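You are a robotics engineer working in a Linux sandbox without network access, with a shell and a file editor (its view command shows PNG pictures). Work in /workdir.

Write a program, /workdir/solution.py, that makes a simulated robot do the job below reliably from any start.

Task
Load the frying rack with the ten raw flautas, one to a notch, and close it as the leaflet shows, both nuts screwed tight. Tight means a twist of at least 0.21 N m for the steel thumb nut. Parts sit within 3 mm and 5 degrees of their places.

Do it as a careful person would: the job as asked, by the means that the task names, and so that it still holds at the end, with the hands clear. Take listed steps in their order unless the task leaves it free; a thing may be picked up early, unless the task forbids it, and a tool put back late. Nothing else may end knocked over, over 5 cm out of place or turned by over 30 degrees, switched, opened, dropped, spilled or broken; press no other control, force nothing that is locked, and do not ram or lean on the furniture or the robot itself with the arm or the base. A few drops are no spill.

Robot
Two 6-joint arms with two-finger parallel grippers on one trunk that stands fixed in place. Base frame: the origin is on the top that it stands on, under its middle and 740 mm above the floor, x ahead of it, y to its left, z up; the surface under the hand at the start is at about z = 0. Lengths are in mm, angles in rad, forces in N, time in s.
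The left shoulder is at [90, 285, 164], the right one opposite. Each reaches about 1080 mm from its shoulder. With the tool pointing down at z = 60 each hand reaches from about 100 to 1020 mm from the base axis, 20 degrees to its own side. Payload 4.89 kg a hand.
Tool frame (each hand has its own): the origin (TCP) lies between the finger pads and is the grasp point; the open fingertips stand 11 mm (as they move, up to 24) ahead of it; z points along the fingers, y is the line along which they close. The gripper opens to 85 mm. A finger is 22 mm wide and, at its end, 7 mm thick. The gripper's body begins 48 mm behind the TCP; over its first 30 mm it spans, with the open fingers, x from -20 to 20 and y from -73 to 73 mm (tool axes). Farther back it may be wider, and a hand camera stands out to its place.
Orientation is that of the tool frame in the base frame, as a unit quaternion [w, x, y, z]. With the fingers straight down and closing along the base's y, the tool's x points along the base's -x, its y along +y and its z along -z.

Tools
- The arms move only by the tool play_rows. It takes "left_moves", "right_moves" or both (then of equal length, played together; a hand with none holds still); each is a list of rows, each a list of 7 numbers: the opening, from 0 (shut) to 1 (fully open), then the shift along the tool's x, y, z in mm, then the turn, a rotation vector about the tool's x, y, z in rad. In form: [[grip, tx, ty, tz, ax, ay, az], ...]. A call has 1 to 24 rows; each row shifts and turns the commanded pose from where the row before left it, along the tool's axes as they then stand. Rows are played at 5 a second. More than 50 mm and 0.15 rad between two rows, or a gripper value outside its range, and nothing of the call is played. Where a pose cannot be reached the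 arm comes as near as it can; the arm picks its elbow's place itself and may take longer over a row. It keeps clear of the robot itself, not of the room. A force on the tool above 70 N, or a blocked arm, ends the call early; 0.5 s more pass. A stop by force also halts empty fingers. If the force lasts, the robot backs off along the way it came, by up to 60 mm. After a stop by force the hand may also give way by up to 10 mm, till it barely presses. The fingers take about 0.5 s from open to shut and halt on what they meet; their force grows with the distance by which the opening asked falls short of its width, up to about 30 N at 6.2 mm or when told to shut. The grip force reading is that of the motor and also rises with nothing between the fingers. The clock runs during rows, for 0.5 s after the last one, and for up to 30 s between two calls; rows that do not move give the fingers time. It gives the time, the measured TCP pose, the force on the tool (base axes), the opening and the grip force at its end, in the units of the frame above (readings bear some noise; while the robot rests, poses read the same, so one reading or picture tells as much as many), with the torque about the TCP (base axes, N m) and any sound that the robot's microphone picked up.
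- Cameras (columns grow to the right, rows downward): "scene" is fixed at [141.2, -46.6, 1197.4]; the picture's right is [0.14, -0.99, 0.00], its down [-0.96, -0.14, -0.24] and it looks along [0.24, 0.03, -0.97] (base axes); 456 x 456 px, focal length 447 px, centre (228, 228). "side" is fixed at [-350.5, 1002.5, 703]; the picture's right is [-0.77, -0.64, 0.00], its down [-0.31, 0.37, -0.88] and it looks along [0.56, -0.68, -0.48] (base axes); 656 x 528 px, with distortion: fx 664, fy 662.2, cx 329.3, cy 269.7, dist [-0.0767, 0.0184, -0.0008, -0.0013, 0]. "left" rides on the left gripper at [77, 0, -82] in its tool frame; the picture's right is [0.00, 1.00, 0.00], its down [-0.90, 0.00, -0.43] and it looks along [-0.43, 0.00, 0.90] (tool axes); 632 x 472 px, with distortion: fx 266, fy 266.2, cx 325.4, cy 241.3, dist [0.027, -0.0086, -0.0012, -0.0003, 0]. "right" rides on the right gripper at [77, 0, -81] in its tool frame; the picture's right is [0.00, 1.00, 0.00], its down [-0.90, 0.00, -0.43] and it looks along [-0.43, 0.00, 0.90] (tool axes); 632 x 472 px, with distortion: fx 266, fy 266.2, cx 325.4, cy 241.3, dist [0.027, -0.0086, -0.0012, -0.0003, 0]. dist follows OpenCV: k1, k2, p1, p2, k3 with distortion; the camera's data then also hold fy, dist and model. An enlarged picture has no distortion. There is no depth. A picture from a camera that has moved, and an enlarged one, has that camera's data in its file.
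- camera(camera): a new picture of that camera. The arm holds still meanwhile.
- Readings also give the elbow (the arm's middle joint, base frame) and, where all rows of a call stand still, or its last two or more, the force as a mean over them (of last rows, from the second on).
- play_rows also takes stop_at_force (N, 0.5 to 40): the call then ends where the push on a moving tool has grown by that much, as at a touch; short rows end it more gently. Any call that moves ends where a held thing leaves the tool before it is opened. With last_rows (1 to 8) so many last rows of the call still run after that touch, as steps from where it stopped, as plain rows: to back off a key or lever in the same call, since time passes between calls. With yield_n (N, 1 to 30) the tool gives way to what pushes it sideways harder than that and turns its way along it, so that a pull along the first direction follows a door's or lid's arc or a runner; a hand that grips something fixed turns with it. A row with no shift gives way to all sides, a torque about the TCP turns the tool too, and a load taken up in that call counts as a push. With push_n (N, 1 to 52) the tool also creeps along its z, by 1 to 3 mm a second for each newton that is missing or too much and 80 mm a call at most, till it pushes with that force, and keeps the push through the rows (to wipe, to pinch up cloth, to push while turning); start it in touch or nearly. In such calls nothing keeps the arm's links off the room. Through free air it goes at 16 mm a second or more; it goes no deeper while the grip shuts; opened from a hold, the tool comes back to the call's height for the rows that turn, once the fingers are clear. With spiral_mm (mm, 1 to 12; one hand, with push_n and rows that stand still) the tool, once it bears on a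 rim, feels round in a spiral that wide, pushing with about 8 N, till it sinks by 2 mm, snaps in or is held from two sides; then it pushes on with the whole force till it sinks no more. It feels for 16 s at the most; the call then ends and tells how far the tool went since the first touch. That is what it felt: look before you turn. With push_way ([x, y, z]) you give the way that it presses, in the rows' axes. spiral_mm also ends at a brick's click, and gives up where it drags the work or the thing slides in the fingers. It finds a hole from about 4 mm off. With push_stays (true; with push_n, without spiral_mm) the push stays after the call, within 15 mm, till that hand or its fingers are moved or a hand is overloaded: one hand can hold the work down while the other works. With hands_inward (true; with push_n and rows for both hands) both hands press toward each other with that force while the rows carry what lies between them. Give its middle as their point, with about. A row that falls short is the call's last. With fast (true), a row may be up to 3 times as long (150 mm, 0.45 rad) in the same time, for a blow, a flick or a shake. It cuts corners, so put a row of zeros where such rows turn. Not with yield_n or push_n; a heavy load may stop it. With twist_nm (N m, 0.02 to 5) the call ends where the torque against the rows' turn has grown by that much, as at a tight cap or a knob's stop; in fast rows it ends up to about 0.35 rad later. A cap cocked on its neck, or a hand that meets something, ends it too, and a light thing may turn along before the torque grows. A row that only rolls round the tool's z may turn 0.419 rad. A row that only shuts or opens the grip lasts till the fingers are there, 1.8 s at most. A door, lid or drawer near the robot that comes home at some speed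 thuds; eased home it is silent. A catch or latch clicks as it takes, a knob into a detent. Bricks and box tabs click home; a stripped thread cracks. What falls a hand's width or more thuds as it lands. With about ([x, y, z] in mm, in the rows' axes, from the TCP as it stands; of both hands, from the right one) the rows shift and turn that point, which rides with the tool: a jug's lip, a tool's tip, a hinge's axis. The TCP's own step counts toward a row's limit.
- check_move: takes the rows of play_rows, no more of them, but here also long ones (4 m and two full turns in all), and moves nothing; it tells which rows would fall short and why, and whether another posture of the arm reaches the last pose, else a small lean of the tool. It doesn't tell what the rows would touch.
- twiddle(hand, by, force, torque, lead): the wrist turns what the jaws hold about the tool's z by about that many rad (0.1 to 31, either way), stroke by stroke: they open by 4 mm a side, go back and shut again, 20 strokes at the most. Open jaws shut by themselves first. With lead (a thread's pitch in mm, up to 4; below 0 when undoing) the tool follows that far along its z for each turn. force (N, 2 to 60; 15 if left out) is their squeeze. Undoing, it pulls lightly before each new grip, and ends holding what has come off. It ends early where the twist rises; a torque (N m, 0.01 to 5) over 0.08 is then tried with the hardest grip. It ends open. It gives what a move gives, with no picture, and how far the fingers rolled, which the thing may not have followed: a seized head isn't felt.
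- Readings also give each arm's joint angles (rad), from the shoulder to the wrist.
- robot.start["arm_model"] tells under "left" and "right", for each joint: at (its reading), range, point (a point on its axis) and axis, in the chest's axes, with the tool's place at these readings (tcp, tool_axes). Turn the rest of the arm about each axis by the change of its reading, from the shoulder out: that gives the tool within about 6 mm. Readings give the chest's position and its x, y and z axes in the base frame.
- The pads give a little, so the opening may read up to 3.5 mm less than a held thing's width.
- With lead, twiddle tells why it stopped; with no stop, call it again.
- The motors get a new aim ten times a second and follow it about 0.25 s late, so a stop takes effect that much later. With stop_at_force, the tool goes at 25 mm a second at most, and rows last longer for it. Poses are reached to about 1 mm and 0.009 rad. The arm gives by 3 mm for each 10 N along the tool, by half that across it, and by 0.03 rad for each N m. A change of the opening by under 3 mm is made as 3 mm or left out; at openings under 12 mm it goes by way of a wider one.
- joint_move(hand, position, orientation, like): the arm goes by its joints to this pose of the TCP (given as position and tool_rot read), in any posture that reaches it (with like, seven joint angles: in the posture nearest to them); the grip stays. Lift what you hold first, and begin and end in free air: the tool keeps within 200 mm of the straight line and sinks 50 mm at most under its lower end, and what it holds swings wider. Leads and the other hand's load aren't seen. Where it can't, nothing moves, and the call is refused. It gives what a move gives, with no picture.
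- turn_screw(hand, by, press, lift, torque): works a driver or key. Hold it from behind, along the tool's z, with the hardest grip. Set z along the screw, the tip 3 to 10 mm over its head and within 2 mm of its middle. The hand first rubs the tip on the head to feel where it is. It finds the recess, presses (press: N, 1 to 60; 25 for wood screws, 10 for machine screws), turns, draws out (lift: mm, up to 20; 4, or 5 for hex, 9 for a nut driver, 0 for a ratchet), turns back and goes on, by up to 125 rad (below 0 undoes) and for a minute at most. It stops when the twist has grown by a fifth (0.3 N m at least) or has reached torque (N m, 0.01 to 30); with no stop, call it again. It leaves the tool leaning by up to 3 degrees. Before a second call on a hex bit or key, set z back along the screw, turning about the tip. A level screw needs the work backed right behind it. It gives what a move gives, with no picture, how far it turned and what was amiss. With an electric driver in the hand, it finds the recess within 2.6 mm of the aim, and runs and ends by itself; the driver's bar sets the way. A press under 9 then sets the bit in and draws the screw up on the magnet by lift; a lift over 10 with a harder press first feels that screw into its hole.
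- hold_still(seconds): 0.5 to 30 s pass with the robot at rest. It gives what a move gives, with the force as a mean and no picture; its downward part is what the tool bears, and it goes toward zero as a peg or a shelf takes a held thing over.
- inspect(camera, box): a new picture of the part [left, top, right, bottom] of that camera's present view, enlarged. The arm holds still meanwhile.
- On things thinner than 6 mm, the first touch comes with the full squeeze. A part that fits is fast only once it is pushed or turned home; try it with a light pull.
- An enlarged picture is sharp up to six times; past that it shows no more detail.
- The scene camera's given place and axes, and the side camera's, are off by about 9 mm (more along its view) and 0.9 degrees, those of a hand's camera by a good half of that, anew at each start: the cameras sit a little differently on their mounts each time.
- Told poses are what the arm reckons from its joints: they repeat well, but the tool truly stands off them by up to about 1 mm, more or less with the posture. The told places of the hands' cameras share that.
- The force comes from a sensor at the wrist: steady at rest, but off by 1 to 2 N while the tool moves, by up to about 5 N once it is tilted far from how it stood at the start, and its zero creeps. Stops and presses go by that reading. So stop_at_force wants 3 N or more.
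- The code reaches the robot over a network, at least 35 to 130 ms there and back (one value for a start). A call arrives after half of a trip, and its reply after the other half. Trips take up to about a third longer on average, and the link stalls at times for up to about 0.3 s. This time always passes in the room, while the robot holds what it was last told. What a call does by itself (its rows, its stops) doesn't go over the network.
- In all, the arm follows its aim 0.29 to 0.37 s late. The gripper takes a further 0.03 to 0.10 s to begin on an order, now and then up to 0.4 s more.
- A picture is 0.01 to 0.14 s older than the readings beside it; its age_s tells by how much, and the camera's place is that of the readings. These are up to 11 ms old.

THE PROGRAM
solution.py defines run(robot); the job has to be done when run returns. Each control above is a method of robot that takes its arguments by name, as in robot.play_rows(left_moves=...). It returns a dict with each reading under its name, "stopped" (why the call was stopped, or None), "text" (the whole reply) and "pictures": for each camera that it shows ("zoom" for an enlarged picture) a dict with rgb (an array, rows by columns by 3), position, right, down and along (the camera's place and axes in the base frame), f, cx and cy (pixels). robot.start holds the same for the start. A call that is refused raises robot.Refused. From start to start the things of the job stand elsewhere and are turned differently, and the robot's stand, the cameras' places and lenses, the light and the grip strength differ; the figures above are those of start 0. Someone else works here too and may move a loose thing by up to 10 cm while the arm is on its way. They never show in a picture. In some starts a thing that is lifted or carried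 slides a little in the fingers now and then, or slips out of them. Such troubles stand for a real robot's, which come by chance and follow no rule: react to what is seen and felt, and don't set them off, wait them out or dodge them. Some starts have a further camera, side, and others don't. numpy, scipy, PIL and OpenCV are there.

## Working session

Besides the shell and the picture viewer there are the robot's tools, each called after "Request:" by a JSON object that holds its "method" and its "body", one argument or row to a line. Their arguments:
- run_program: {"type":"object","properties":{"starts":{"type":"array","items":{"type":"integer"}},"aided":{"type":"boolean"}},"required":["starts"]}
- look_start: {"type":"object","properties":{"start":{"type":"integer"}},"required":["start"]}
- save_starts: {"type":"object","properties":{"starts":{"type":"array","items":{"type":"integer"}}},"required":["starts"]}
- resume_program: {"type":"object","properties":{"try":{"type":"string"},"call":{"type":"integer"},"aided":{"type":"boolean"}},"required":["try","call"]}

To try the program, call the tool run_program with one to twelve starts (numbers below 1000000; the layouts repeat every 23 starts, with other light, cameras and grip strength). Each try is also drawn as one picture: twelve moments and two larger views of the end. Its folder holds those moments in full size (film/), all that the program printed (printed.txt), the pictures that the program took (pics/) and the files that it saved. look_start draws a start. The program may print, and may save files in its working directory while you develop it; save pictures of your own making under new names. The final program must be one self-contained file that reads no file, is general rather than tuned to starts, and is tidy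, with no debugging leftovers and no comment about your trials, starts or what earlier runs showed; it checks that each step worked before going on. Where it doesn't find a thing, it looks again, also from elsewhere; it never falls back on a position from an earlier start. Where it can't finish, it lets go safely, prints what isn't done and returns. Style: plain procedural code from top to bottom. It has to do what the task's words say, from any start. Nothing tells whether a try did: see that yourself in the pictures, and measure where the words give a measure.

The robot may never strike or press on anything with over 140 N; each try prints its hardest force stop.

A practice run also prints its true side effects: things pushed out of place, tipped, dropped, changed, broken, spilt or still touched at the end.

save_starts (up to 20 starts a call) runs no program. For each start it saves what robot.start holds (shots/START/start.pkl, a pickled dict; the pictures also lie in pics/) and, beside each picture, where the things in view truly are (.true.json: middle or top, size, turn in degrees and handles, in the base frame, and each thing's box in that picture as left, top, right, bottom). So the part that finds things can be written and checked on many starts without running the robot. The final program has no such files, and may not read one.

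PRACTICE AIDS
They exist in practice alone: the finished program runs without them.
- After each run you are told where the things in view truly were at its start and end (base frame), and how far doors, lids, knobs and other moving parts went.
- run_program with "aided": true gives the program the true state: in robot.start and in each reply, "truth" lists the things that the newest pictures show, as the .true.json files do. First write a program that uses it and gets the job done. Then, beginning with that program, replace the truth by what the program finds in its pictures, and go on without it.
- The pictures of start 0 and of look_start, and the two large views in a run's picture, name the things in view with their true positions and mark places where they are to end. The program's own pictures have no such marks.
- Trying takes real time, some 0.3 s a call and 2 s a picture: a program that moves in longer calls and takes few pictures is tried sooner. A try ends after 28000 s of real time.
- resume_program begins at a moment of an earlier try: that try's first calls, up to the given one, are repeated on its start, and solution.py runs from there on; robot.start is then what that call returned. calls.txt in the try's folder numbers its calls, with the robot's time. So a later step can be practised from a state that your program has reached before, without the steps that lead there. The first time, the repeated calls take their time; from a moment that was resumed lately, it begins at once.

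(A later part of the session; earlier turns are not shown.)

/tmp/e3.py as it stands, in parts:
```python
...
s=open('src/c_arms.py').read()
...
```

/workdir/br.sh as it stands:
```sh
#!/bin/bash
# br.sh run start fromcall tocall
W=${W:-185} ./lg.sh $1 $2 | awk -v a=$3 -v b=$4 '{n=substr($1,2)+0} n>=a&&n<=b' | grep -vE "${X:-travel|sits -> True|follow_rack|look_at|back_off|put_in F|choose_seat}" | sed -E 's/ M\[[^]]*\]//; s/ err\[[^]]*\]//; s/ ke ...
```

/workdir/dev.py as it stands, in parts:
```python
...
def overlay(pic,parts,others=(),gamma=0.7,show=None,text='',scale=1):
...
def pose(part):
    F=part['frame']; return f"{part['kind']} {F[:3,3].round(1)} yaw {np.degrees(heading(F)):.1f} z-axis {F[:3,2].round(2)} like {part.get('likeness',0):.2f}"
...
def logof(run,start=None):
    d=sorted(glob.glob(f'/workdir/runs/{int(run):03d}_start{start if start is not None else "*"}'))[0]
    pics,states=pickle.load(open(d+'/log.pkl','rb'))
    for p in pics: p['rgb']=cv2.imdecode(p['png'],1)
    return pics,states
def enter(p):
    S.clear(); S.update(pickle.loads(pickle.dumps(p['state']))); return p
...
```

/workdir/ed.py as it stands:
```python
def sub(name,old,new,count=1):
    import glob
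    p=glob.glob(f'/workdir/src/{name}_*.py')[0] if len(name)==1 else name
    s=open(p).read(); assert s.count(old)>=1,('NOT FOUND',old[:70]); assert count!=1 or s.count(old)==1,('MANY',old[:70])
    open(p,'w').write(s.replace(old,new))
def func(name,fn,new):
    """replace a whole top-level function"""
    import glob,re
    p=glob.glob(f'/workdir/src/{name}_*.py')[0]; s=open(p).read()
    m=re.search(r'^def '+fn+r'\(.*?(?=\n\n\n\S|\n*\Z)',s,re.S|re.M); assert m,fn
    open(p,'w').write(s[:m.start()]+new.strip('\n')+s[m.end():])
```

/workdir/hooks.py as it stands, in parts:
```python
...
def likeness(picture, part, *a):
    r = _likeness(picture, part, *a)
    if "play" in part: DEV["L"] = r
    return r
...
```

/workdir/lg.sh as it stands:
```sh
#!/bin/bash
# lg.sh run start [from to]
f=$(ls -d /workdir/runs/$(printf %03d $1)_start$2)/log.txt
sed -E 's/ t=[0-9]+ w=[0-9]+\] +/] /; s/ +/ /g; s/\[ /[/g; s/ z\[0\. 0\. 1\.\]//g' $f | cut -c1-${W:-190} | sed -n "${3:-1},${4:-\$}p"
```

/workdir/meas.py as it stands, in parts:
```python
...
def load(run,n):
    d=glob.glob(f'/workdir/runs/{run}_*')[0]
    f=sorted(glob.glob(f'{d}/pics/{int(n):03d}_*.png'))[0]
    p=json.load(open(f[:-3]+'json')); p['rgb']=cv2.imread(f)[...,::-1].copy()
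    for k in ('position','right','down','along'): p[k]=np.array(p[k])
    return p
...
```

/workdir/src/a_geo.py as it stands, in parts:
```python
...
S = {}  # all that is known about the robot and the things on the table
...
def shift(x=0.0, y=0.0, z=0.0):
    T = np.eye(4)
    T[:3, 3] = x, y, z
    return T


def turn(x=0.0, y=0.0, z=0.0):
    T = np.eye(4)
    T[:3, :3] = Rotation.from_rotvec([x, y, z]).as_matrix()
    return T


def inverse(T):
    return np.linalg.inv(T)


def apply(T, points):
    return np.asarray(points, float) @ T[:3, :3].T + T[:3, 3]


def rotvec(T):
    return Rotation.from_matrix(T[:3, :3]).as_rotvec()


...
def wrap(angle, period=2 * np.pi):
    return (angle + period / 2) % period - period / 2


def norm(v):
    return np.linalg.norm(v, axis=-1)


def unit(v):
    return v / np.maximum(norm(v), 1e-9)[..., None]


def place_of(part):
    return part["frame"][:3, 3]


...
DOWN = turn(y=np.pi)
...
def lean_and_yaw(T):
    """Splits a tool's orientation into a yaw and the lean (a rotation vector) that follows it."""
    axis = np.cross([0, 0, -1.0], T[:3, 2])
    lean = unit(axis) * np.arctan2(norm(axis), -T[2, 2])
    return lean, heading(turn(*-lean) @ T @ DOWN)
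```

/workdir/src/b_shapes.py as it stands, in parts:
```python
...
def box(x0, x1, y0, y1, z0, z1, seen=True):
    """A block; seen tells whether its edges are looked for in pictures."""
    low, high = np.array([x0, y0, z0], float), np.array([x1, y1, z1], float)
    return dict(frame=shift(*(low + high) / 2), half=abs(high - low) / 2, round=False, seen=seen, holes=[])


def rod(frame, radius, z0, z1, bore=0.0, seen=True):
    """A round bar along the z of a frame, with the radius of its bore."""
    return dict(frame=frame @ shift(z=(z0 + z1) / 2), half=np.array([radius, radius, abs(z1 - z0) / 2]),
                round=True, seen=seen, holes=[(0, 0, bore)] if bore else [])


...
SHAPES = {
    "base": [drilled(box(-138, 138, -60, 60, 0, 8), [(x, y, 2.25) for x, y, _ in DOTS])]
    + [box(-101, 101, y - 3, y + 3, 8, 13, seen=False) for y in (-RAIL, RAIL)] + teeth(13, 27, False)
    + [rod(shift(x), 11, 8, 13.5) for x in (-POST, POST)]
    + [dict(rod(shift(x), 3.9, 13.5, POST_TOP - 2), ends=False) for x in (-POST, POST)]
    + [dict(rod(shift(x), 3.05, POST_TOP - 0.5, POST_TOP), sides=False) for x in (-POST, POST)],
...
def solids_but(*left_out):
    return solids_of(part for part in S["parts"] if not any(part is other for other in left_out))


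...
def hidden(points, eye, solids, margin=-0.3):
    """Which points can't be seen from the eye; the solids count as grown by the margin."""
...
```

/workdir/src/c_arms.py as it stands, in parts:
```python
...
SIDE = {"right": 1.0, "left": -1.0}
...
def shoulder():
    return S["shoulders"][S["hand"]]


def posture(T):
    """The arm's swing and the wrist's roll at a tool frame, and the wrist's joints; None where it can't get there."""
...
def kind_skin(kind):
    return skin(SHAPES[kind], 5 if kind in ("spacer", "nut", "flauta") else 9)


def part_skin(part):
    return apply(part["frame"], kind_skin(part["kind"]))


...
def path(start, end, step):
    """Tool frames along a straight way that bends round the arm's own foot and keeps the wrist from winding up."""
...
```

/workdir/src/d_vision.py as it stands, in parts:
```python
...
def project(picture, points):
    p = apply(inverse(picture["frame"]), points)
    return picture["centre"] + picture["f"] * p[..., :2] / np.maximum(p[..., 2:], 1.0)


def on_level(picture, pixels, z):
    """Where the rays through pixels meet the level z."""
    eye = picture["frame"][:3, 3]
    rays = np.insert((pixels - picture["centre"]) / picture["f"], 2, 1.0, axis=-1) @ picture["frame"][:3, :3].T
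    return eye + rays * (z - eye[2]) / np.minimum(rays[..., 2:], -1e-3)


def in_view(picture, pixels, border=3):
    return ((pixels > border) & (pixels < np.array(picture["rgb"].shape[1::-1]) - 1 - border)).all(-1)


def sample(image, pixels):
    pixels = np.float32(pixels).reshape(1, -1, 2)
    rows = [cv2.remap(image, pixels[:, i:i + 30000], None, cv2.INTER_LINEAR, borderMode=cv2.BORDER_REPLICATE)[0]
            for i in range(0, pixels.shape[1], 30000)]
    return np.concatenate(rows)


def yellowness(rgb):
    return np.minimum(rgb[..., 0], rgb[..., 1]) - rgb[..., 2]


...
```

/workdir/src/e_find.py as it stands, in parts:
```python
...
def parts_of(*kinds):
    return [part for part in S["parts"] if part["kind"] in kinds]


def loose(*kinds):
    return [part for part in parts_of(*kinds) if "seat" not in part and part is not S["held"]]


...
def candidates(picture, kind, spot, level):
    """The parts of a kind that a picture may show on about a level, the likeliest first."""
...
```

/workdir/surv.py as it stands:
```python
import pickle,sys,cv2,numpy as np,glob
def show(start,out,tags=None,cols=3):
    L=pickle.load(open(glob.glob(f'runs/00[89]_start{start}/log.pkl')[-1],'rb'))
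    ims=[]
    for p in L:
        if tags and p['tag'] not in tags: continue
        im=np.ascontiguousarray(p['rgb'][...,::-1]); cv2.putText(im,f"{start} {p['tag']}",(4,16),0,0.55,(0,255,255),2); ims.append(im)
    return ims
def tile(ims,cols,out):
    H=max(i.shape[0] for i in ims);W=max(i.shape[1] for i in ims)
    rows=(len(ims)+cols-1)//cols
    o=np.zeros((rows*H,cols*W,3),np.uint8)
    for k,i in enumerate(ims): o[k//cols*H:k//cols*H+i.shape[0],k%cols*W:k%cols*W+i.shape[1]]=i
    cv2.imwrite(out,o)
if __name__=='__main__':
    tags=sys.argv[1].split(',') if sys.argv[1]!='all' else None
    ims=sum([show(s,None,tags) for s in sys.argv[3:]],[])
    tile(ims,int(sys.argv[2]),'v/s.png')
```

View /workdir/v/s.png

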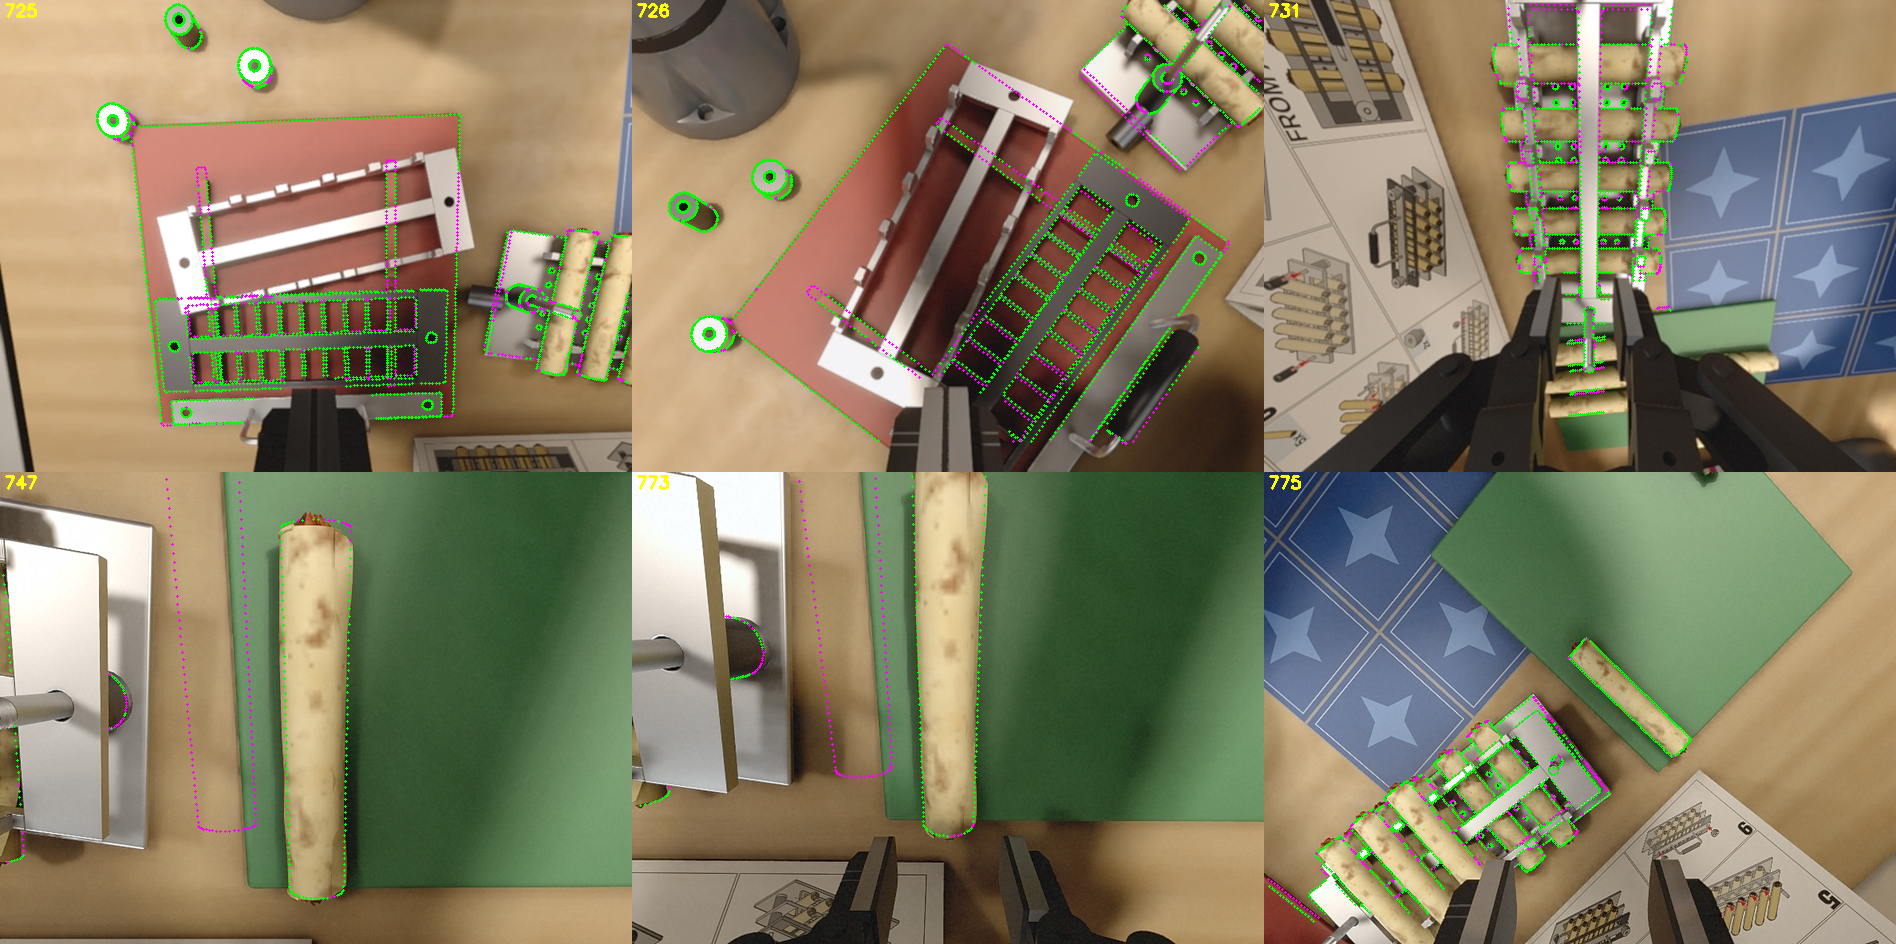

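```bash
cd /workdir && nproc && free -g | head -2 && cat > /tmp/col.py <<'E'
exec(open('/workdir/dev.py').read())
import os
from multiprocessing import Pool
def top_colour(p,part):
    eye=p['frame'][:3,3]
    if part['kind']=='flauta':
        pts=apply(part['frame'],[[x,0,0] for x in range(-60,61,4)]); pts=pts+12*unit(eye-pts)
    else:
        pts=apply(part['frame'],kind_skin(part['kind'])*0.7)
    pts=pts[~hidden(pts,eye,solids_but(part)+p['hands'],0.5)&in_view(p,project(p,pts))]
    if len(pts)<10: return None
    return sample(cv2.GaussianBlur(np.float32(p['rgb']),(0,0),1.0),project(p,pts))
def one(d):
    run,start=d.split('/')[-1].split('_start')
    try: pics,states=logof(run,start)
    except Exception as e: return []
    out=[]
    for p in pics[:260]:
        enter(p)
        for q in S['parts']:
            if q['kind'] in ('flauta','spacer','nut') and q is not S['held'] and in_view(p,project(p,part_skin(q))).all():
                if q['kind']=='flauta' and p['n']%3: continue
                L=likeness(p,q,solids_but(q))
                if L>0.6:
                    c=top_colour(p,q)
                    if c is not None: out.append((run,start,p['n'],S['hand'],q['kind'],abs(q['frame'][2,2]),'seat' in q,L,c))
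    return out
ds=[d for d in sorted(glob.glob('/workdir/runs/02[1456]_*'))]
with Pool(4) as P: R=sum(P.map(one,ds,1),[])
pickle.dump(R,open('/tmp/col.pkl','wb')); print(len(R))
E
time python3 /tmp/col.py
```

```text
2
               total        used        free      shared  buff/cache   available
Mem:               3           0           3           0           0           3
Still running in the background as job /tmp/bash_jobs.1000/128334de0268 (pid 8275).
```

```bash
cd /workdir; cat /tmp/bash_jobs.1000/128334de0268/stdout /tmp/bash_jobs.1000/128334de0268/stderr; ls /tmp/bash_jobs.1000/128334de0268/; ps aux | grep col.py | head; free -m; ls -la runs/026_*/log.pkl /tmp/col.pkl
```

```text
2
               total        used        free      shared  buff/cache   available
Mem:               3           0           3           0           0           3
pid
stderr
stdout
waiter
agent     8326  0.0  0.0   4320  2688 ?        S    13:13   0:00 grep col.py
               total        used        free      shared  buff/cache   available
Mem:            3984        2865        1204          13          77        1119
Swap:              0           0           0
-rw-r--r-- 1 agent agent 124566732 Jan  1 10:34 runs/026_start139/log.pkl
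-rw-r--r-- 1 agent agent  33386428 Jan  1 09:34 runs/026_start141/log.pkl
-rw-r--r-- 1 agent agent 429266177 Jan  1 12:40 runs/026_start147/log.pkl
-rw-r--r-- 1 agent agent  62879046 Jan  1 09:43 runs/026_start154/log.pklls: cannot access '/tmp/col.pkl': No such file or directory
```

```bash
cd /workdir && kill -- -$(cat /tmp/bash_jobs.1000/128334de0268/pid); sleep 1; pkill -f /tmp/col.py; df -h /workdir /tmp | tail -2; cat >> dev.py <<'E'
class Lazy:
    """the pictures of a try, loaded one at a time"""
    def __init__(self,d): self.d=d; self.n=len(glob.glob(d+'/[0-9]*.pkl'))
    def __len__(self): return self.n
    def __getitem__(self,i):
        if isinstance(i,slice): return (self[k] for k in range(*i.indices(self.n)))
        if i>=self.n: raise IndexError
        p=pickle.load(open(f'{self.d}/{i%self.n}.pkl','rb')); p['rgb']=cv2.imdecode(p.pop('png'),1); return p
def logof(run,start=None):
    import os
    d=sorted(glob.glob(f'/workdir/runs/{int(run):03d}_start{start if start is not None else "*"}'))[0]
    c='/tmp/cache/'+d.split('/')[-1]
    if not os.path.exists(c+'/states.pkl'):
        os.makedirs(c,exist_ok=True); pics,states=pickle.load(open(d+'/log.pkl','rb'))
        for i,p in enumerate(pics): pickle.dump(p,open(f'{c}/{i}.pkl','wb'))
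        pickle.dump(states,open(c+'/states.pkl','wb')); del pics
    return Lazy(c),pickle.load(open(c+'/states.pkl','rb'))
E
sed -i 's/with Pool(4) as P: R=sum(P.map(one,ds,1),\[\])/R=sum((one(d) for d in ds),[])/; s/for p in pics\[:260\]:/for p in pics[:130]:/; s/02\[1456\]_/02[156]_/' /tmp/col.py && time timeout 550 python3 /tmp/col.py
```

```text
/dev/vda        252G  5.4G   76G   7% /
/dev/vda        252G  5.4G   76G   7% /
773
real	1m13.479s
user	1m9.657s
sys	0m1.668s
```

```bash
cd /workdir && cat > /tmp/col2.py <<'E'
import pickle,numpy as np
np.set_printoptions(precision=2,suppress=True,linewidth=170)
R=pickle.load(open('/tmp/col.pkl','rb'))
import collections
g=collections.defaultdict(list)
for run,start,n,hand,kind,up,seated,L,c in R:
    if kind=='flauta':
        m=np.median(c,0); g[(kind,run,start,hand)].append([m[1]/m[0],m[2]/m[0],m[0]])
    else:
        sat=(c.max(1)-c.min(1))/(c.max(1)+15)
        g[(kind,'stand' if up>0.9 else 'lie',run,start)].append([np.percentile(sat,25),np.median(sat),np.median(c.mean(1))])
for k in sorted(g):
    a=np.array(g[k]); print(k,len(a),'min',a.min(0),'med',np.median(a,0),'max',a.max(0))
E
python3 /tmp/col2.py
```

```text
('flauta', '021', '115', 'left') 44 min [ 0.82  0.44 86.46] med [  0.89   0.62 175.83] max [  0.91   0.67 232.82]
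('flauta', '021', '115', 'right') 11 min [ 0.7   0.37 37.92] med [  0.83   0.58 190.47] max [  0.94   0.65 254.17]
('flauta', '021', '121', 'left') 38 min [  0.81   0.49 126.75] med [  0.86   0.6  213.88] max [  1.01   0.86 254.69]
('flauta', '021', '121', 'right') 16 min [  0.77   0.39 113.14] med [  0.85   0.57 202.39] max [  0.99   0.78 241.1 ]
('flauta', '021', '128', 'left') 53 min [  0.78   0.46 139.69] med [  0.84   0.57 228.47] max [  0.95   0.73 254.41]
('flauta', '021', '128', 'right') 11 min [  0.8    0.5  142.39] med [  0.84   0.55 206.29] max [  0.86   0.59 236.11]
('flauta', '021', '131', 'left') 45 min [ 0.79  0.43 87.25] med [  0.87   0.61 171.38] max [  0.91   0.68 254.47]
('flauta', '021', '131', 'right') 8 min [  0.81   0.51 151.25] med [  0.82   0.55 192.86] max [  0.9    0.64 253.57]
('flauta', '025', '144', 'left') 40 min [  0.8    0.49 158.55] med [  0.88   0.62 253.03] max [  1.     0.86 254.66]
('flauta', '025', '144', 'right') 14 min [ 0.59  0.24 68.46] med [  0.81   0.55 213.14] max [  1.     0.82 254.84]
('flauta', '025', '150', 'left') 49 min [ 0.81  0.43 48.47] med [  0.88   0.62 219.51] max [  0.92   0.69 254.5 ]
('flauta', '025', '150', 'right') 18 min [ 0.63  0.3  23.48] med [  0.92   0.67 197.62] max [  0.95   0.72 229.76]
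('flauta', '025', '151', 'left') 49 min [  0.82   0.52 132.89] med [  0.86   0.62 221.58] max [  1.     0.85 254.47]
('flauta', '025', '151', 'right') 25 min [ 0.73  0.37 48.28] med [  0.87   0.62 159.04] max [  0.9    0.69 236.58]
('flauta', '025', '152', 'left') 63 min [  0.72   0.37 108.23] med [  0.85   0.59 245.3 ] max [  1.     0.75 254.69]
('flauta', '025', '152', 'right') 5 min [  0.82   0.54 192.74] med [  0.83   0.58 234.38] max [  0.84   0.6  242.51]
('flauta', '026', '141', 'left') 12 min [  0.82   0.5  154.66] med [  0.85   0.55 200.92] max [  0.88   0.6  224.38]
('flauta', '026', '147', 'left') 23 min [  0.8    0.42 123.31] med [  0.86   0.57 210.58] max [  0.88   0.6  253.83]
('flauta', '026', '147', 'right') 6 min [  0.83   0.54 174.61] med [  0.84   0.55 197.8 ] max [  0.85   0.57 223.7 ]
('flauta', '026', '154', 'left') 32 min [  0.83   0.53 161.86] med [  0.86   0.59 231.23] max [  0.94   0.68 254.44]
('nut', 'lie', '025', '151') 5 min [ 0.05  0.06 52.82] med [ 0.1   0.16 78.39] max [  0.44   0.46 109.45]
('nut', 'stand', '021', '115') 5 min [ 0.    0.07 34.45] med [  0.13   0.13 167.49] max [  0.49   0.58 245.56]
('nut', 'stand', '021', '121') 10 min [ 0.03  0.03 49.75] med [  0.1    0.11 142.49] max [  0.18   0.2  246.34]
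('nut', 'stand', '021', '131') 2 min [ 0.02  0.02 54.24] med [  0.17   0.23 108.95] max [  0.32   0.44 163.66]
('nut', 'stand', '025', '144') 9 min [ 0.    0.04 49.09] med [  0.13   0.14 200.66] max [  0.21   0.22 248.8 ]
('nut', 'stand', '025', '150') 2 min [  0.03   0.04 177.9 ] med [  0.04   0.05 204.78] max [  0.05   0.05 231.67]
('nut', 'stand', '025', '151') 5 min [  0.     0.01 176.3 ] med [  0.02   0.02 190.02] max [  0.03   0.03 253.48]
('nut', 'stand', '025', '152') 2 min [  0.13   0.14 125.52] med [  0.13   0.14 130.28] max [  0.14   0.14 135.04]
('nut', 'stand', '026', '139') 14 min [ 0.    0.   36.54] med [  0.01   0.01 239.5 ] max [  0.13   0.2  254.11]
('nut', 'stand', '026', '147') 2 min [  0.     0.   252.64] med [  0.     0.01 253.67] max [  0.01   0.01 254.69]
('nut', 'stand', '026', '154') 4 min [  0.     0.   247.83] med [  0.01   0.01 251.78] max [  0.02   0.03 253.64]
('spacer', 'lie', '021', '115') 3 min [ 0.11  0.18 15.93] med [ 0.13  0.2  20.53] max [ 0.14  0.23 40.45]
('spacer', 'lie', '021', '121') 1 min [ 0.1   0.16 52.32] med [ 0.1   0.16 52.32] max [ 0.1   0.16 52.32]
('spacer', 'lie', '021', '131') 2 min [ 0.4   0.44 57.11] med [ 0.42  0.46 64.02] max [ 0.45  0.47 70.92]
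('spacer', 'lie', '025', '144') 5 min [ 0.17  0.22 22.13] med [ 0.17  0.23 36.25] max [ 0.21  0.44 47.99]
('spacer', 'lie', '026', '139') 1 min [ 0.08  0.11 42.09] med [ 0.08  0.11 42.09] max [ 0.08  0.11 42.09]
('spacer', 'stand', '021', '115') 8 min [ 0.09  0.09 27.33] med [ 0.1   0.17 41.91] max [  0.28   0.31 112.76]
('spacer', 'stand', '021', '121') 16 min [ 0.02  0.03 26.11] med [ 0.06  0.12 39.83] max [ 0.33  0.44 86.51]
('spacer', 'stand', '021', '128') 13 min [ 0.06  0.06 19.55] med [ 0.09  0.1  66.22] max [  0.35   0.48 140.24]
('spacer', 'stand', '021', '131') 17 min [ 0.03  0.03 18.48] med [ 0.06  0.07 83.04] max [  0.11   0.4  171.44]
('spacer', 'stand', '025', '144') 9 min [ 0.11  0.12 24.31] med [ 0.15  0.17 37.5 ] max [ 0.37  0.38 91.3 ]
('spacer', 'stand', '025', '150') 19 min [0.02 0.03 8.84] med [ 0.04  0.06 52.63] max [  0.13   0.18 110.9 ]
('spacer', 'stand', '025', '151') 12 min [ 0.01  0.02 10.91] med [ 0.04  0.05 37.43] max [  0.27   0.35 106.04]
('spacer', 'stand', '025', '152') 7 min [ 0.04  0.07 12.85] med [ 0.08  0.1  58.1 ] max [  0.18   0.21 177.32]
('spacer', 'stand', '026', '139') 6 min [ 0.01  0.02 14.7 ] med [ 0.03  0.04 33.95] max [  0.04   0.05 194.78]
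('spacer', 'stand', '026', '141') 14 min [ 0.06  0.08 82.12] med [ 0.07  0.09 95.81] max [  0.07   0.11 108.63]
('spacer', 'stand', '026', '147') 8 min [ 0.1   0.11 18.85] med [ 0.12  0.14 68.07] max [  0.14   0.31 117.04]
('spacer', 'stand', '026', '154') 10 min [ 0.03  0.04 30.32] med [ 0.04  0.08 69.22] max [  0.09   0.4  167.81]
```

```bash
cd /workdir && W=900 ./br.sh 26 147 60 260 | grep -E "candidates -> flauta|note flauta|forget|DROP|choose_grip" | cut -c1-700 | head -24;  python3 - <<'E'
exec(open('/workdir/dev.py').read())
pics,states=logof(26,147)
print([(p['n'],p['call']) for p in pics[14:54]])
E
```

```text
[94] candidates -> flauta 8: [287. 181. 20.]0.87 [287. 181. 20.]0.87 [287. 135. 21.]0.85 [287. 135. 21.]0.85 [287. 88. 21.]0.85 [436. 275. 19.]0.83 [436. 88. 20.]0.82 [436. 134. 20.]0.82 [436. 134. 20.]0.82 [436. 134. 20.]0.82 [436. 275. 20.]0.81 [437. 180. 18.]0.77
[96] choose_grip -> left [flauta[436.2 275.4 19.4] yaw0.1 L0.83, T[462.4 275.4 38.3] yaw0.00 lean[-0. 0.26], 23.20]
[119] choose_grip -> left [flauta[436.6 228. 18.5] yaw0.1 L0.77, T[462.7 228. 37.4] yaw0.00 lean[-0. 0.26], 23.20]
[131] DROP flauta[413.4 -42.6 154.6] yaw-6.1 z[-0. 0. 1.] L0.81 share 0.70
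[134] forget flauta[413.5 -42.5 154.6] yaw-6.1 z[-0. 0. 1.] L0.81
[140] candidates -> flauta 8: [414. -38. 23.]0.76 [461. -46. 18.]0.48
[144] note flauta[413.8 -38.2 22.7] yaw170.8 z[0. -0. 1.] L0.76 -> True ['flauta[413.5 -38.1 23.2] yaw170.9 z[0. -0. 1.] L0.72', 'flauta[413.5 -38.1 23.2] yaw171.0 z[0. -0.01 1. ] L0.72']
[146] choose_grip -> left [flauta[413.5 -38.1 23.2] yaw170.9 z[0. -0. 1.] L0.72, T[444.5 -43.1 40.9] yaw-0.16 lean[0.08 0.49], 23.20]
[169] choose_grip -> left [flauta[287.3 227.7 19.4] yaw0.1 L0.77, T[313.4 227.8 38.3] yaw0.00 lean[-0. 0.26], 23.20]
[174] forget flauta[287.1 227.3 18.7] yaw-0.1 z[0. -0. 1.] L0.76
[180] candidates -> flauta 8: [375. 239. 22.]0.84 [376. 239. 20.]0.84 [287. 275. 20.]0.83 [287. 275. 20.]0.82 [154. 217. 19.]0.46
[184] note flauta[375.3 239. 21.5] yaw0.1 z[-0. -0. 1.] L0.84 -> True ['flauta[376.1 238.9 18.3] yaw0.1 z[-0. -0. 1.] L0.85', 'flauta[376.1 238.9 18.3] yaw-0.0 z[-0.01 0. 1. ] L0.86']
[185] choose_grip -> left [flauta[376.1 238.9 18.3] yaw0.1 z[-0. -0. 1.] L0.85, T[402.1 238.9 37.3] yaw0.00 lean[-0. 0.26], 23.20]
[208] choose_grip -> left [flauta[287.4 87.9 20.9] yaw0.2 L0.85, T[313.5 88. 39.8] yaw0.00 lean[-0. 0.26], 23.20]
[231] choose_grip -> left [flauta[287.4 181.1 20.5] yaw0.1 L0.87, T[313.5 181.1 39.3] yaw0.00 lean[-0. 0.26], 23.20]
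[243] DROP flauta[417.7 -37.6 153.3] yaw-9.1 z[0. -0. 1.] L0.89 share 0.96
[255] choose_grip -> right [spacer[227.4 -508.5 22.5] yaw0.4 z[-0.01 -0. 1. ] L0.74, T[233.5 -512. 48.3] yaw-0.52 lean[0.15 0.26], 22]
[(14, 64), (15, 70), (16, 74), (17, 78), (18, 82), (19, 86), (20, 90), (21, 94), (22, 99), (23, 101), (24, 109), (25, 112), (26, 117), (27, 122), (28, 124), (29, 140), (30, 144), (31, 149), (32, 151), (33, 159), (34, 162), (35, 167), (36, 172), (37, 174), (38, 180), (39, 184), (40, 188), (41, 190), (42, 198), (43, 201), (44, 206), (45, 211), (46, 213), (47, 221), (48, 224), (49, 229), (50, 234), (51, 236), (52, 249), (53, 258)]
```

```bash
cd /workdir && cat > /tmp/t1.py <<'E'
exec(open('/workdir/dev.py').read())
pics,states=logof(26,147)
p=enter(pics[21])
f=candidates(p,'flauta',np.array([360.,290,0]),8)
for q in f: print(pose(q))
ph=[q for q in f if abs(place_of(q)[1]-50)<10]
tile([overlay(p,ph[:1],scale=2,show='flauta')],1,'v/s.png')
E
python3 /tmp/t1.py
```

```text
flauta [287.4 181.1  20.5] yaw 0.1 z-axis [0. 0. 1.] like 0.87
flauta [287.4 181.1  20.5] yaw 0.1 z-axis [0. 0. 1.] like 0.87
flauta [287.4 134.6  20.9] yaw 0.2 z-axis [0. 0. 1.] like 0.85
flauta [287.4 134.6  20.9] yaw 0.2 z-axis [0. 0. 1.] like 0.85
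flauta [287.4  87.9  20.9] yaw 0.2 z-axis [0. 0. 1.] like 0.85
flauta [436.2 275.4  19.4] yaw 0.1 z-axis [0. 0. 1.] like 0.83
flauta [435.8  87.6  19.8] yaw 0.0 z-axis [0. 0. 1.] like 0.82
flauta [436.  134.2  19.5] yaw 0.0 z-axis [0. 0. 1.] like 0.82
flauta [435.7 134.5  20.2] yaw 0.0 z-axis [0. 0. 1.] like 0.82
flauta [435.9 134.3  19.7] yaw 0.0 z-axis [0. 0. 1.] like 0.82
flauta [436.  275.4  20. ] yaw 0.1 z-axis [0. 0. 1.] like 0.81
flauta [436.6 180.3  18.2] yaw -0.1 z-axis [ 0. -0.  1.] like 0.77
flauta [436.6 228.   18.5] yaw 0.1 z-axis [0. 0. 1.] like 0.77
flauta [406.4  49.9  20.1] yaw -0.0 z-axis [-0.  0.  1.] like 0.77
flauta [436.5 228.   18.7] yaw 0.1 z-axis [0. 0. 1.] like 0.77
flauta [406.1  49.8  19.6] yaw 0.0 z-axis [0. 0. 1.] like 0.77
flauta [436.4 228.1  19. ] yaw 0.1 z-axis [0. 0. 1.] like 0.77
flauta [287.3 227.7  19.4] yaw 0.1 z-axis [0. 0. 1.] like 0.77
flauta [287.4 227.7  19.6] yaw 0.1 z-axis [0. 0. 1.] like 0.77
flauta [287.7 227.8  20.2] yaw 0.1 z-axis [0. 0. 1.] like 0.76
flauta [287.7 275.3  20.9] yaw 0.1 z-axis [0. 0. 1.] like 0.75
flauta [287.2 275.2  19.9] yaw 0.1 z-axis [0. 0. 1.] like 0.74
flauta [287.4 275.3  20.2] yaw 0.1 z-axis [0. 0. 1.] like 0.74
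flauta [419.6 228.3  21.2] yaw 0.0 z-axis [-0.  0.  1.] like 0.52
flauta [293.1 135.4  22.8] yaw -0.0 z-axis [0. 0. 1.] like 0.50
flauta [419.6 275.4  21.4] yaw -0.1 z-axis [-0.  0.  1.] like 0.49
flauta [419.7 180.7  20.1] yaw -0.4 z-axis [-0.  0.  1.] like 0.48
flauta [304.9 181.3  21.2] yaw 0.2 z-axis [0. 0. 1.] like 0.46
flauta [323.8 181.5  22. ] yaw 0.6 z-axis [0. 0. 1.] like 0.38
```

View /workdir/v/s.png

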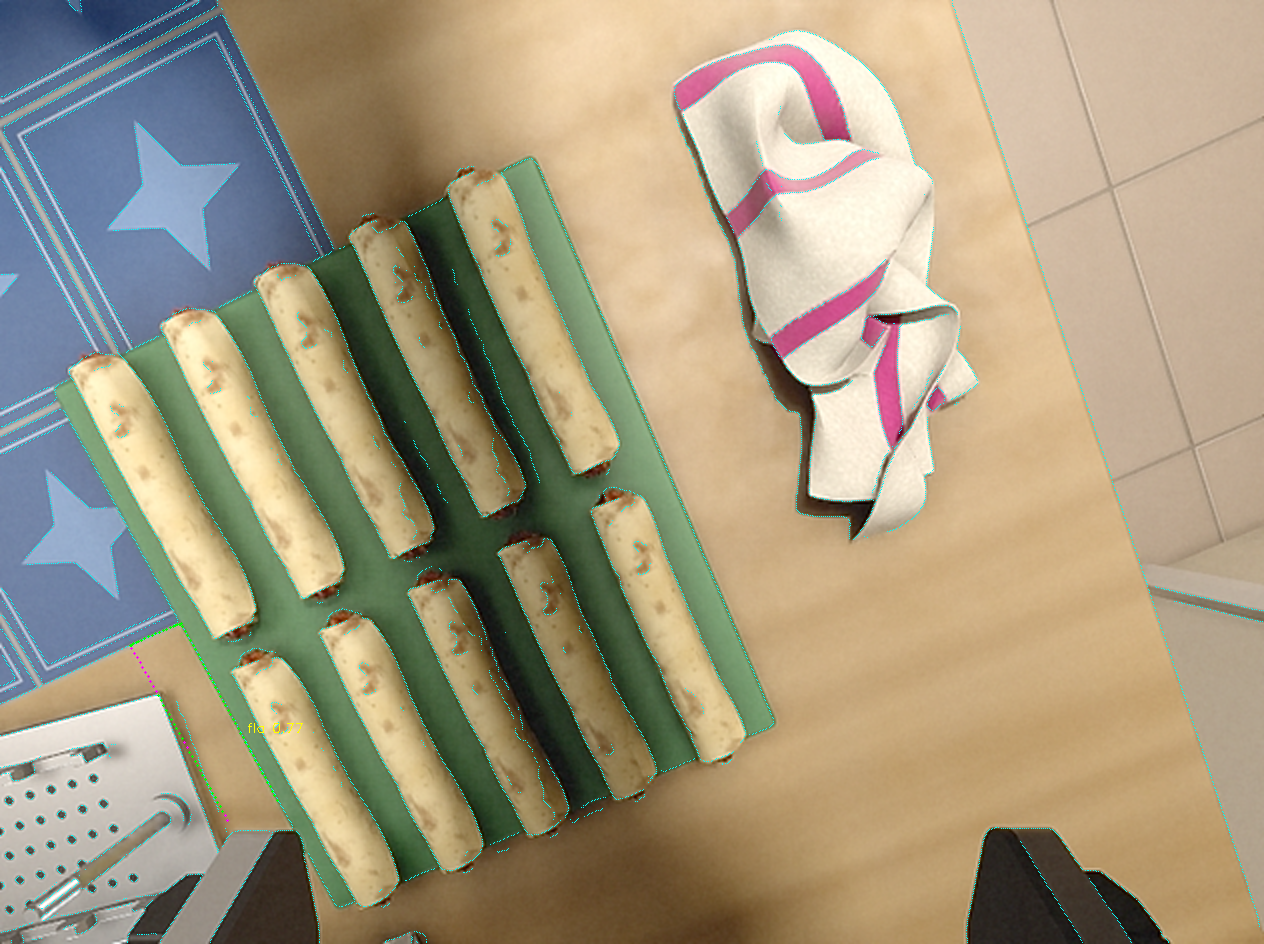

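```bash
cd /workdir && for d in runs/02[1456]_*; do echo -n "$(basename $d): "; grep "set_opening -> 21.7" $d/log.txt | sed -E 's/.* w([0-9.]+) g([0-9.]+)/\1:\2/' | tr '\n' ' '; echo; done | cut -c1-420
```

```text
021_start115: 23.7:4.5 23.7:4.5 23.9:5.6 23.7:4.5 23.7:5.3 23.7:5.3 23.7:5.0 23.7:5.1 23.7:5.7 23.7:4.6 
021_start121: 23.2:7.5 23.5:5.8 23.5:4.9 23.2:7.5 23.5:6.1 23.5:5.1 23.2:8.4 23.2:6.0 23.2:7.0 23.5:6.3 
021_start128: 23.6:5.2 23.6:6.5 23.6:5.5 23.6:5.0 23.6:4.6 23.6:5.3 23.6:5.8 24.0:3.9 23.6:5.3 23.6:5.7 23.6:5.8 23.6:6.7 
021_start131: 23.8:6.3 23.8:5.9 23.8:5.2 23.8:6.7 23.8:6.5 23.8:7.2 23.8:5.3 23.8:4.9 23.8:5.9 23.8:5.6 
024_start106: 
024_start127: 
024_start128: 
024_start98: 
025_start144: 23.6:5.9 23.6:5.8 23.6:6.6 23.6:6.4 23.6:4.7 23.6:4.8 23.6:5.6 23.6:7.1 23.6:6.9 23.6:6.4 
025_start150: 23.7:6.1 23.7:5.7 23.7:5.6 23.7:6.5 23.7:5.5 23.7:4.1 23.7:5.3 23.7:5.7 23.7:4.9 23.7:4.7 23.7:6.4 23.7:6.3 
025_start151: 24.1:5.6 23.8:5.2 23.8:5.1 23.8:5.7 23.8:5.9 23.8:6.6 24.1:4.1 23.8:5.0 23.8:5.6 23.8:4.8 
025_start152: 23.7:8.0 23.7:4.7 23.1:7.6 23.7:6.4 23.1:8.1 23.7:5.5 23.7:5.3 23.7:6.2 23.1:7.7 23.7:4.2 23.1:7.4 22.5:2.1 23.7:7.3 23.7:6.9 22.5:1.2 22.5:0.7 22.5:2.2 
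026_start139: 23.6:7.0 23.6:3.7 23.6:4.9 22.0:0.1 31.2:0.1 22.8:3.6 23.6:5.1 23.6:6.2 23.6:6.6 23.6:3.8 21.2:0.1 23.6:5.3 23.6:6.1 23.6:3.9 23.6:5.5 
026_start141: 23.6:5.2 21.2:0.0 22.4:1.8 22.8:2.9 22.8:2.5 22.4:1.7 21.6:0.2 22.4:0.9 21.9:0.1 22.4:1.1 21.6:0.3 21.9:0.7 22.8:2.0 22.8:1.4 24.0:4.0 23.6:3.6 23.6:2.1 
026_start147: 23.5:5.9 23.5:4.7 21.2:0.0 23.1:6.0 23.5:5.5 23.5:5.6 23.5:6.9 21.6:0.1 23.5:4.8 23.1:8.1 23.5:4.9 23.5:5.4 23.5:5.5 23.1:8.3 23.5:4.9 23.5:4.6 23.5:4.2 23.5:3.7 22.5:1.5 22.5:0.4 22.5:0.5 23.5:7.0 22.5:0.7 22.5:0.5 22.5:1.0 22.5:0.2 22.1:2.0 
026_start154: 23.5:3.9 21.2:0.1 23.5:5.1 23.5:5.1 22.0:0.0 23.5:3.6 23.5:5.7 22.0:0.0 
```

```bash
cd /workdir && cat > /tmp/t2.py <<'E'
exec(open('/workdir/dev.py').read())
SHAPES['board']=[box(-140,140,-125,125,0,8)]
for run,start in ((26,147),(26,154),(25,151),(25,144),(21,131),(21,115),(25,150)):
    pics,states=logof(run,start)
    k=next(i for i in range(len(pics)) if any(q['kind']=='flauta' for q in pics[i]['state']['parts']))
    enter(pics[k]); fl=[q for q in parts_of('flauta')]; c=np.mean([place_of(q) for q in fl],0)
    p=pics[k-1]
    rgb=cv2.GaussianBlur(np.float32(p['rgb']),(0,0),0.7); m=(rgb[...,1]>1.15*rgb[...,0])&(rgb[...,1]>1.15*rgb[...,2])
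    m=ndimage.binary_opening(m,iterations=1)
    v,u=np.nonzero(m); P=on_level(p,np.stack([u,v],1).astype(float),8)[:,:2]
    P=P[norm(P-c[:2])<230]
    r=cv2.minAreaRect(np.float32(P)); print(run,start,k,np.round(r[0],1),np.round(r[1],1),round(r[2],1),c, np.median(rgb[m],0))
E
python3 /tmp/t2.py; grep -h -i -o '"name": *"[^"]*"' shots/0/pics/*.true.json shots/0/*.json 2>/dev/null | sort | uniq -c; ls shots/0 shots/0/pics
```

```text
26 147 22 [361.6 180.2] [287.5 248.2] 0.0 [373.71 158.67  19.73] [51.52 73.92 41.7 ]
26 154 82 [361.4 281.3] [287.7 247.6] 1.6 [361.26 282.98  19.89] [ 76.07 103.08  67.99]
25 151 20 [358.8 228.5] [248.  287.6] 88.0 [359.39 229.41  20.3 ] [58.49 84.14 57.62]
25 144 22 [362.4 376.4] [248.3 288. ] 89.0 [362.38 378.12  20.74] [67.46 88.93 59.29]
21 131 21 [362.  282.2] [287.8 248. ] 1.6 [361.58 283.36  20.39] [57.71 87.42 61.86]
21 115 16 [352.9 296.4] [287.1 247.7] 1.4 [352.87 297.97  20.25] [56.59 82.02 55.42]
25 150 21 [366.1 381.8] [287.9 247.4] 0.5 [366.13 383.35  19.76] [71.76 98.22 66.56]
     16 "name": "dark spacer"
      4 "name": "notched tier"
      4 "name": "rack base"
     40 "name": "raw flauta"
shots/0:
pics
start.pkl

shots/0/pics:
000_left.json
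000_left.png
000_left.true.json
000_right.json
000_right.png
000_right.true.json
000_scene.json
000_scene.png
000_scene.true.json
000_side.json
000_side.png
000_side.true.json
```

```bash
cd /workdir && rm -rf src_old3 && cp -r src src_old3 && cat > /tmp/e1.py <<'E'
import sys; sys.path.insert(0,'/workdir')
from ed import sub,func
sub('b','''    "spacer": [rod(np.eye(4), 11''','''    "board": [box(-143.5, 143.5, -124, 124, 0, 8)],
    "spacer": [rod(np.eye(4), 11''')
func('c','path','''
def path(start, end, step):
    """Tool frames along a straight way that bends round the arm's own foot and keeps the wrist from winding up."""
    def frame(share):
        p = a + share * (b - a)
        p[:2] *= max(1.0, min(norm(a[:2]), norm(b[:2])) / norm(p[:2]))
        return shift(*shoulder() + p) @ turn(*lean0 + share * (lean1 - lean0)) @ turn(z=yaw0 + share * swing) @ DOWN

    (lean0, yaw0), (lean1, yaw1) = lean_and_yaw(start), lean_and_yaw(end)
    arms = posture(start), posture(end)
    about = SIDE[S["hand"]] * (arms[1][0] - arms[0][0] - arms[1][1] + arms[0][1]) if all(arms) else 0.0
    swing = about + wrap(yaw1 - yaw0 - about)
    a, b = start[:3, 3] - shoulder(), end[:3, 3] - shoulder()
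    frames = [frame(share) for share in np.linspace(0, 1, 25)]
    steps = [inverse(T) @ after for T, after in zip(frames, frames[1:])]
    n = int(np.ceil(len(steps) * max(max(norm(T[:3, 3]), 320 * norm(rotvec(T))) for T in steps) / step - 0.01))
    return [frame(i / n) for i in range(1, n + 1)]
''')
sub('d','''    return float(score * coloured(picture, part, others) if part["kind"] in ("flauta", "tray") else score)''',
'''    return float(score * coloured(picture, part, others) if part["kind"] in ("flauta", "tray", "board") else score)''')
func('d','coloured','''
def coloured(picture, part, others):
    """The share of a part's top that has its colour in a picture: the dough's, the tray's red, the board's green or
    the grey of metal."""
    kind, eye = part["kind"], picture["frame"][:3, 3]
    if kind == "flauta":
        points = apply(part["frame"], [[x, 0, 0] for x in range(-60, 61, 4)])
        points = points + 12 * unit(eye - points)
    elif kind in ("tray", "board"):
        points = apply(part["frame"], [[x, y, 8] for x in range(-135, 136, 15) for y in range(-120, 121, 20)])
    else:
        points = apply(part["frame"], 0.8 * kind_skin(kind))
        points = points[points[:, 2] > points[:, 2].max() - 4]
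    points = points[~hidden(points, eye, list(others) + picture["hands"], 0.5)]
    pixels = project(picture, points)[in_view(picture, project(picture, points))]
    if not len(pixels):
        return 0.0
    colours = sample(picture["rgb"], pixels).astype(float)
    red, green, _ = colours.T
    tests = {"flauta": (yellowness(colours) > 0.1 * red) & (red > 0.97 * green), "tray": red > 1.45 * green,
             "board": green > 1.12 * red}
    return np.mean(tests.get(kind, np.ptp(colours, axis=1) < 0.3 * (colours.max(1) + 15)))
''')
sub('d','LEVEL = {"base": 8, "tier": 8,','LEVEL = {"base": 8, "board": 8, "tier": 8,')
E
python3 /tmp/e1.py && cat > /tmp/col3.py <<'E'
exec(open('/workdir/dev.py').read())
out=[]
for d in sorted(glob.glob('/workdir/runs/02[1456]_*')):
    run,start=d.split('/')[-1].split('_start')
    pics,states=logof(run,start)
    for p in pics[:200]:
        enter(p)
        for q in loose('spacer','nut'):
            if in_view(p,project(p,part_skin(q))).all():
                L=likeness(p,q,solids_but(q))
                if L>0.6: out.append((round(coloured(p,q,solids_but(q)),2),run,start,p['n'],q['kind'],round(abs(q['frame'][2,2]),1),place_of(q).round(),round(L,2)))
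out.sort(key=lambda o:o[0]); print(len(out))
for o in out[:25]: print(*o)
E
time timeout 550 python3 /tmp/col3.py
```

```text
415
0.0 021 131 118 spacer 0.1 [ 451. -273.   37.] 0.62
0.0 021 131 125 spacer 0.1 [ 451. -392.   34.] 0.67
0.0 025 150 71 spacer 1.0 [289.  30.  15.] 0.7
0.0 025 150 95 spacer 1.0 [289.  30.  15.] 0.84
0.0 025 152 69 spacer 1.0 [280.  21.  14.] 0.8
0.18 025 151 109 nut 0.0 [ 401. -185.   13.] 0.82
0.24 025 151 122 nut 0.0 [ 400. -185.   13.] 0.78
0.25 021 115 52 nut 1.0 [ 202. -422.   14.] 0.6
0.39 021 115 111 nut 1.0 [ 390. -344.   14.] 0.76
0.52 025 144 97 spacer 0.0 [190. -90.  10.] 0.71
0.55 025 152 163 nut 0.0 [ 186. -373.   13.] 0.78
0.57 021 131 57 nut 1.0 [ 195. -411.   14.] 0.71
0.61 025 150 138 nut 1.0 [197.  41.   5.] 0.78
0.63 025 144 64 spacer 0.0 [190. -89.  10.] 0.77
0.63 025 144 65 spacer 0.0 [190. -89.  10.] 0.62
0.65 025 144 63 spacer 0.0 [190. -89.  10.] 0.85
0.66 021 121 54 spacer 1.0 [ 190. -219.   14.] 0.65
0.7 021 128 93 spacer 1.0 [ 184. -409.   15.] 0.82
0.7 024 128 35 spacer 1.0 [ 183. -408.   15.] 0.73
0.7 024 98 35 spacer 1.0 [ 190. -219.   14.] 0.62
0.73 025 144 93 spacer 0.0 [190. -89.  10.] 0.86
0.75 021 121 53 spacer 1.0 [ 190. -219.   14.] 0.71
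0.76 024 128 63 nut 0.0 [ 190. -196.   13.] 0.8
0.76 024 128 75 nut 0.0 [ 165. -170.   13.] 0.72
0.76 024 128 84 nut 0.0 [ 165. -170.   13.] 0.75
real	0m44.887s
user	0m43.099s
sys	0m1.649s
```

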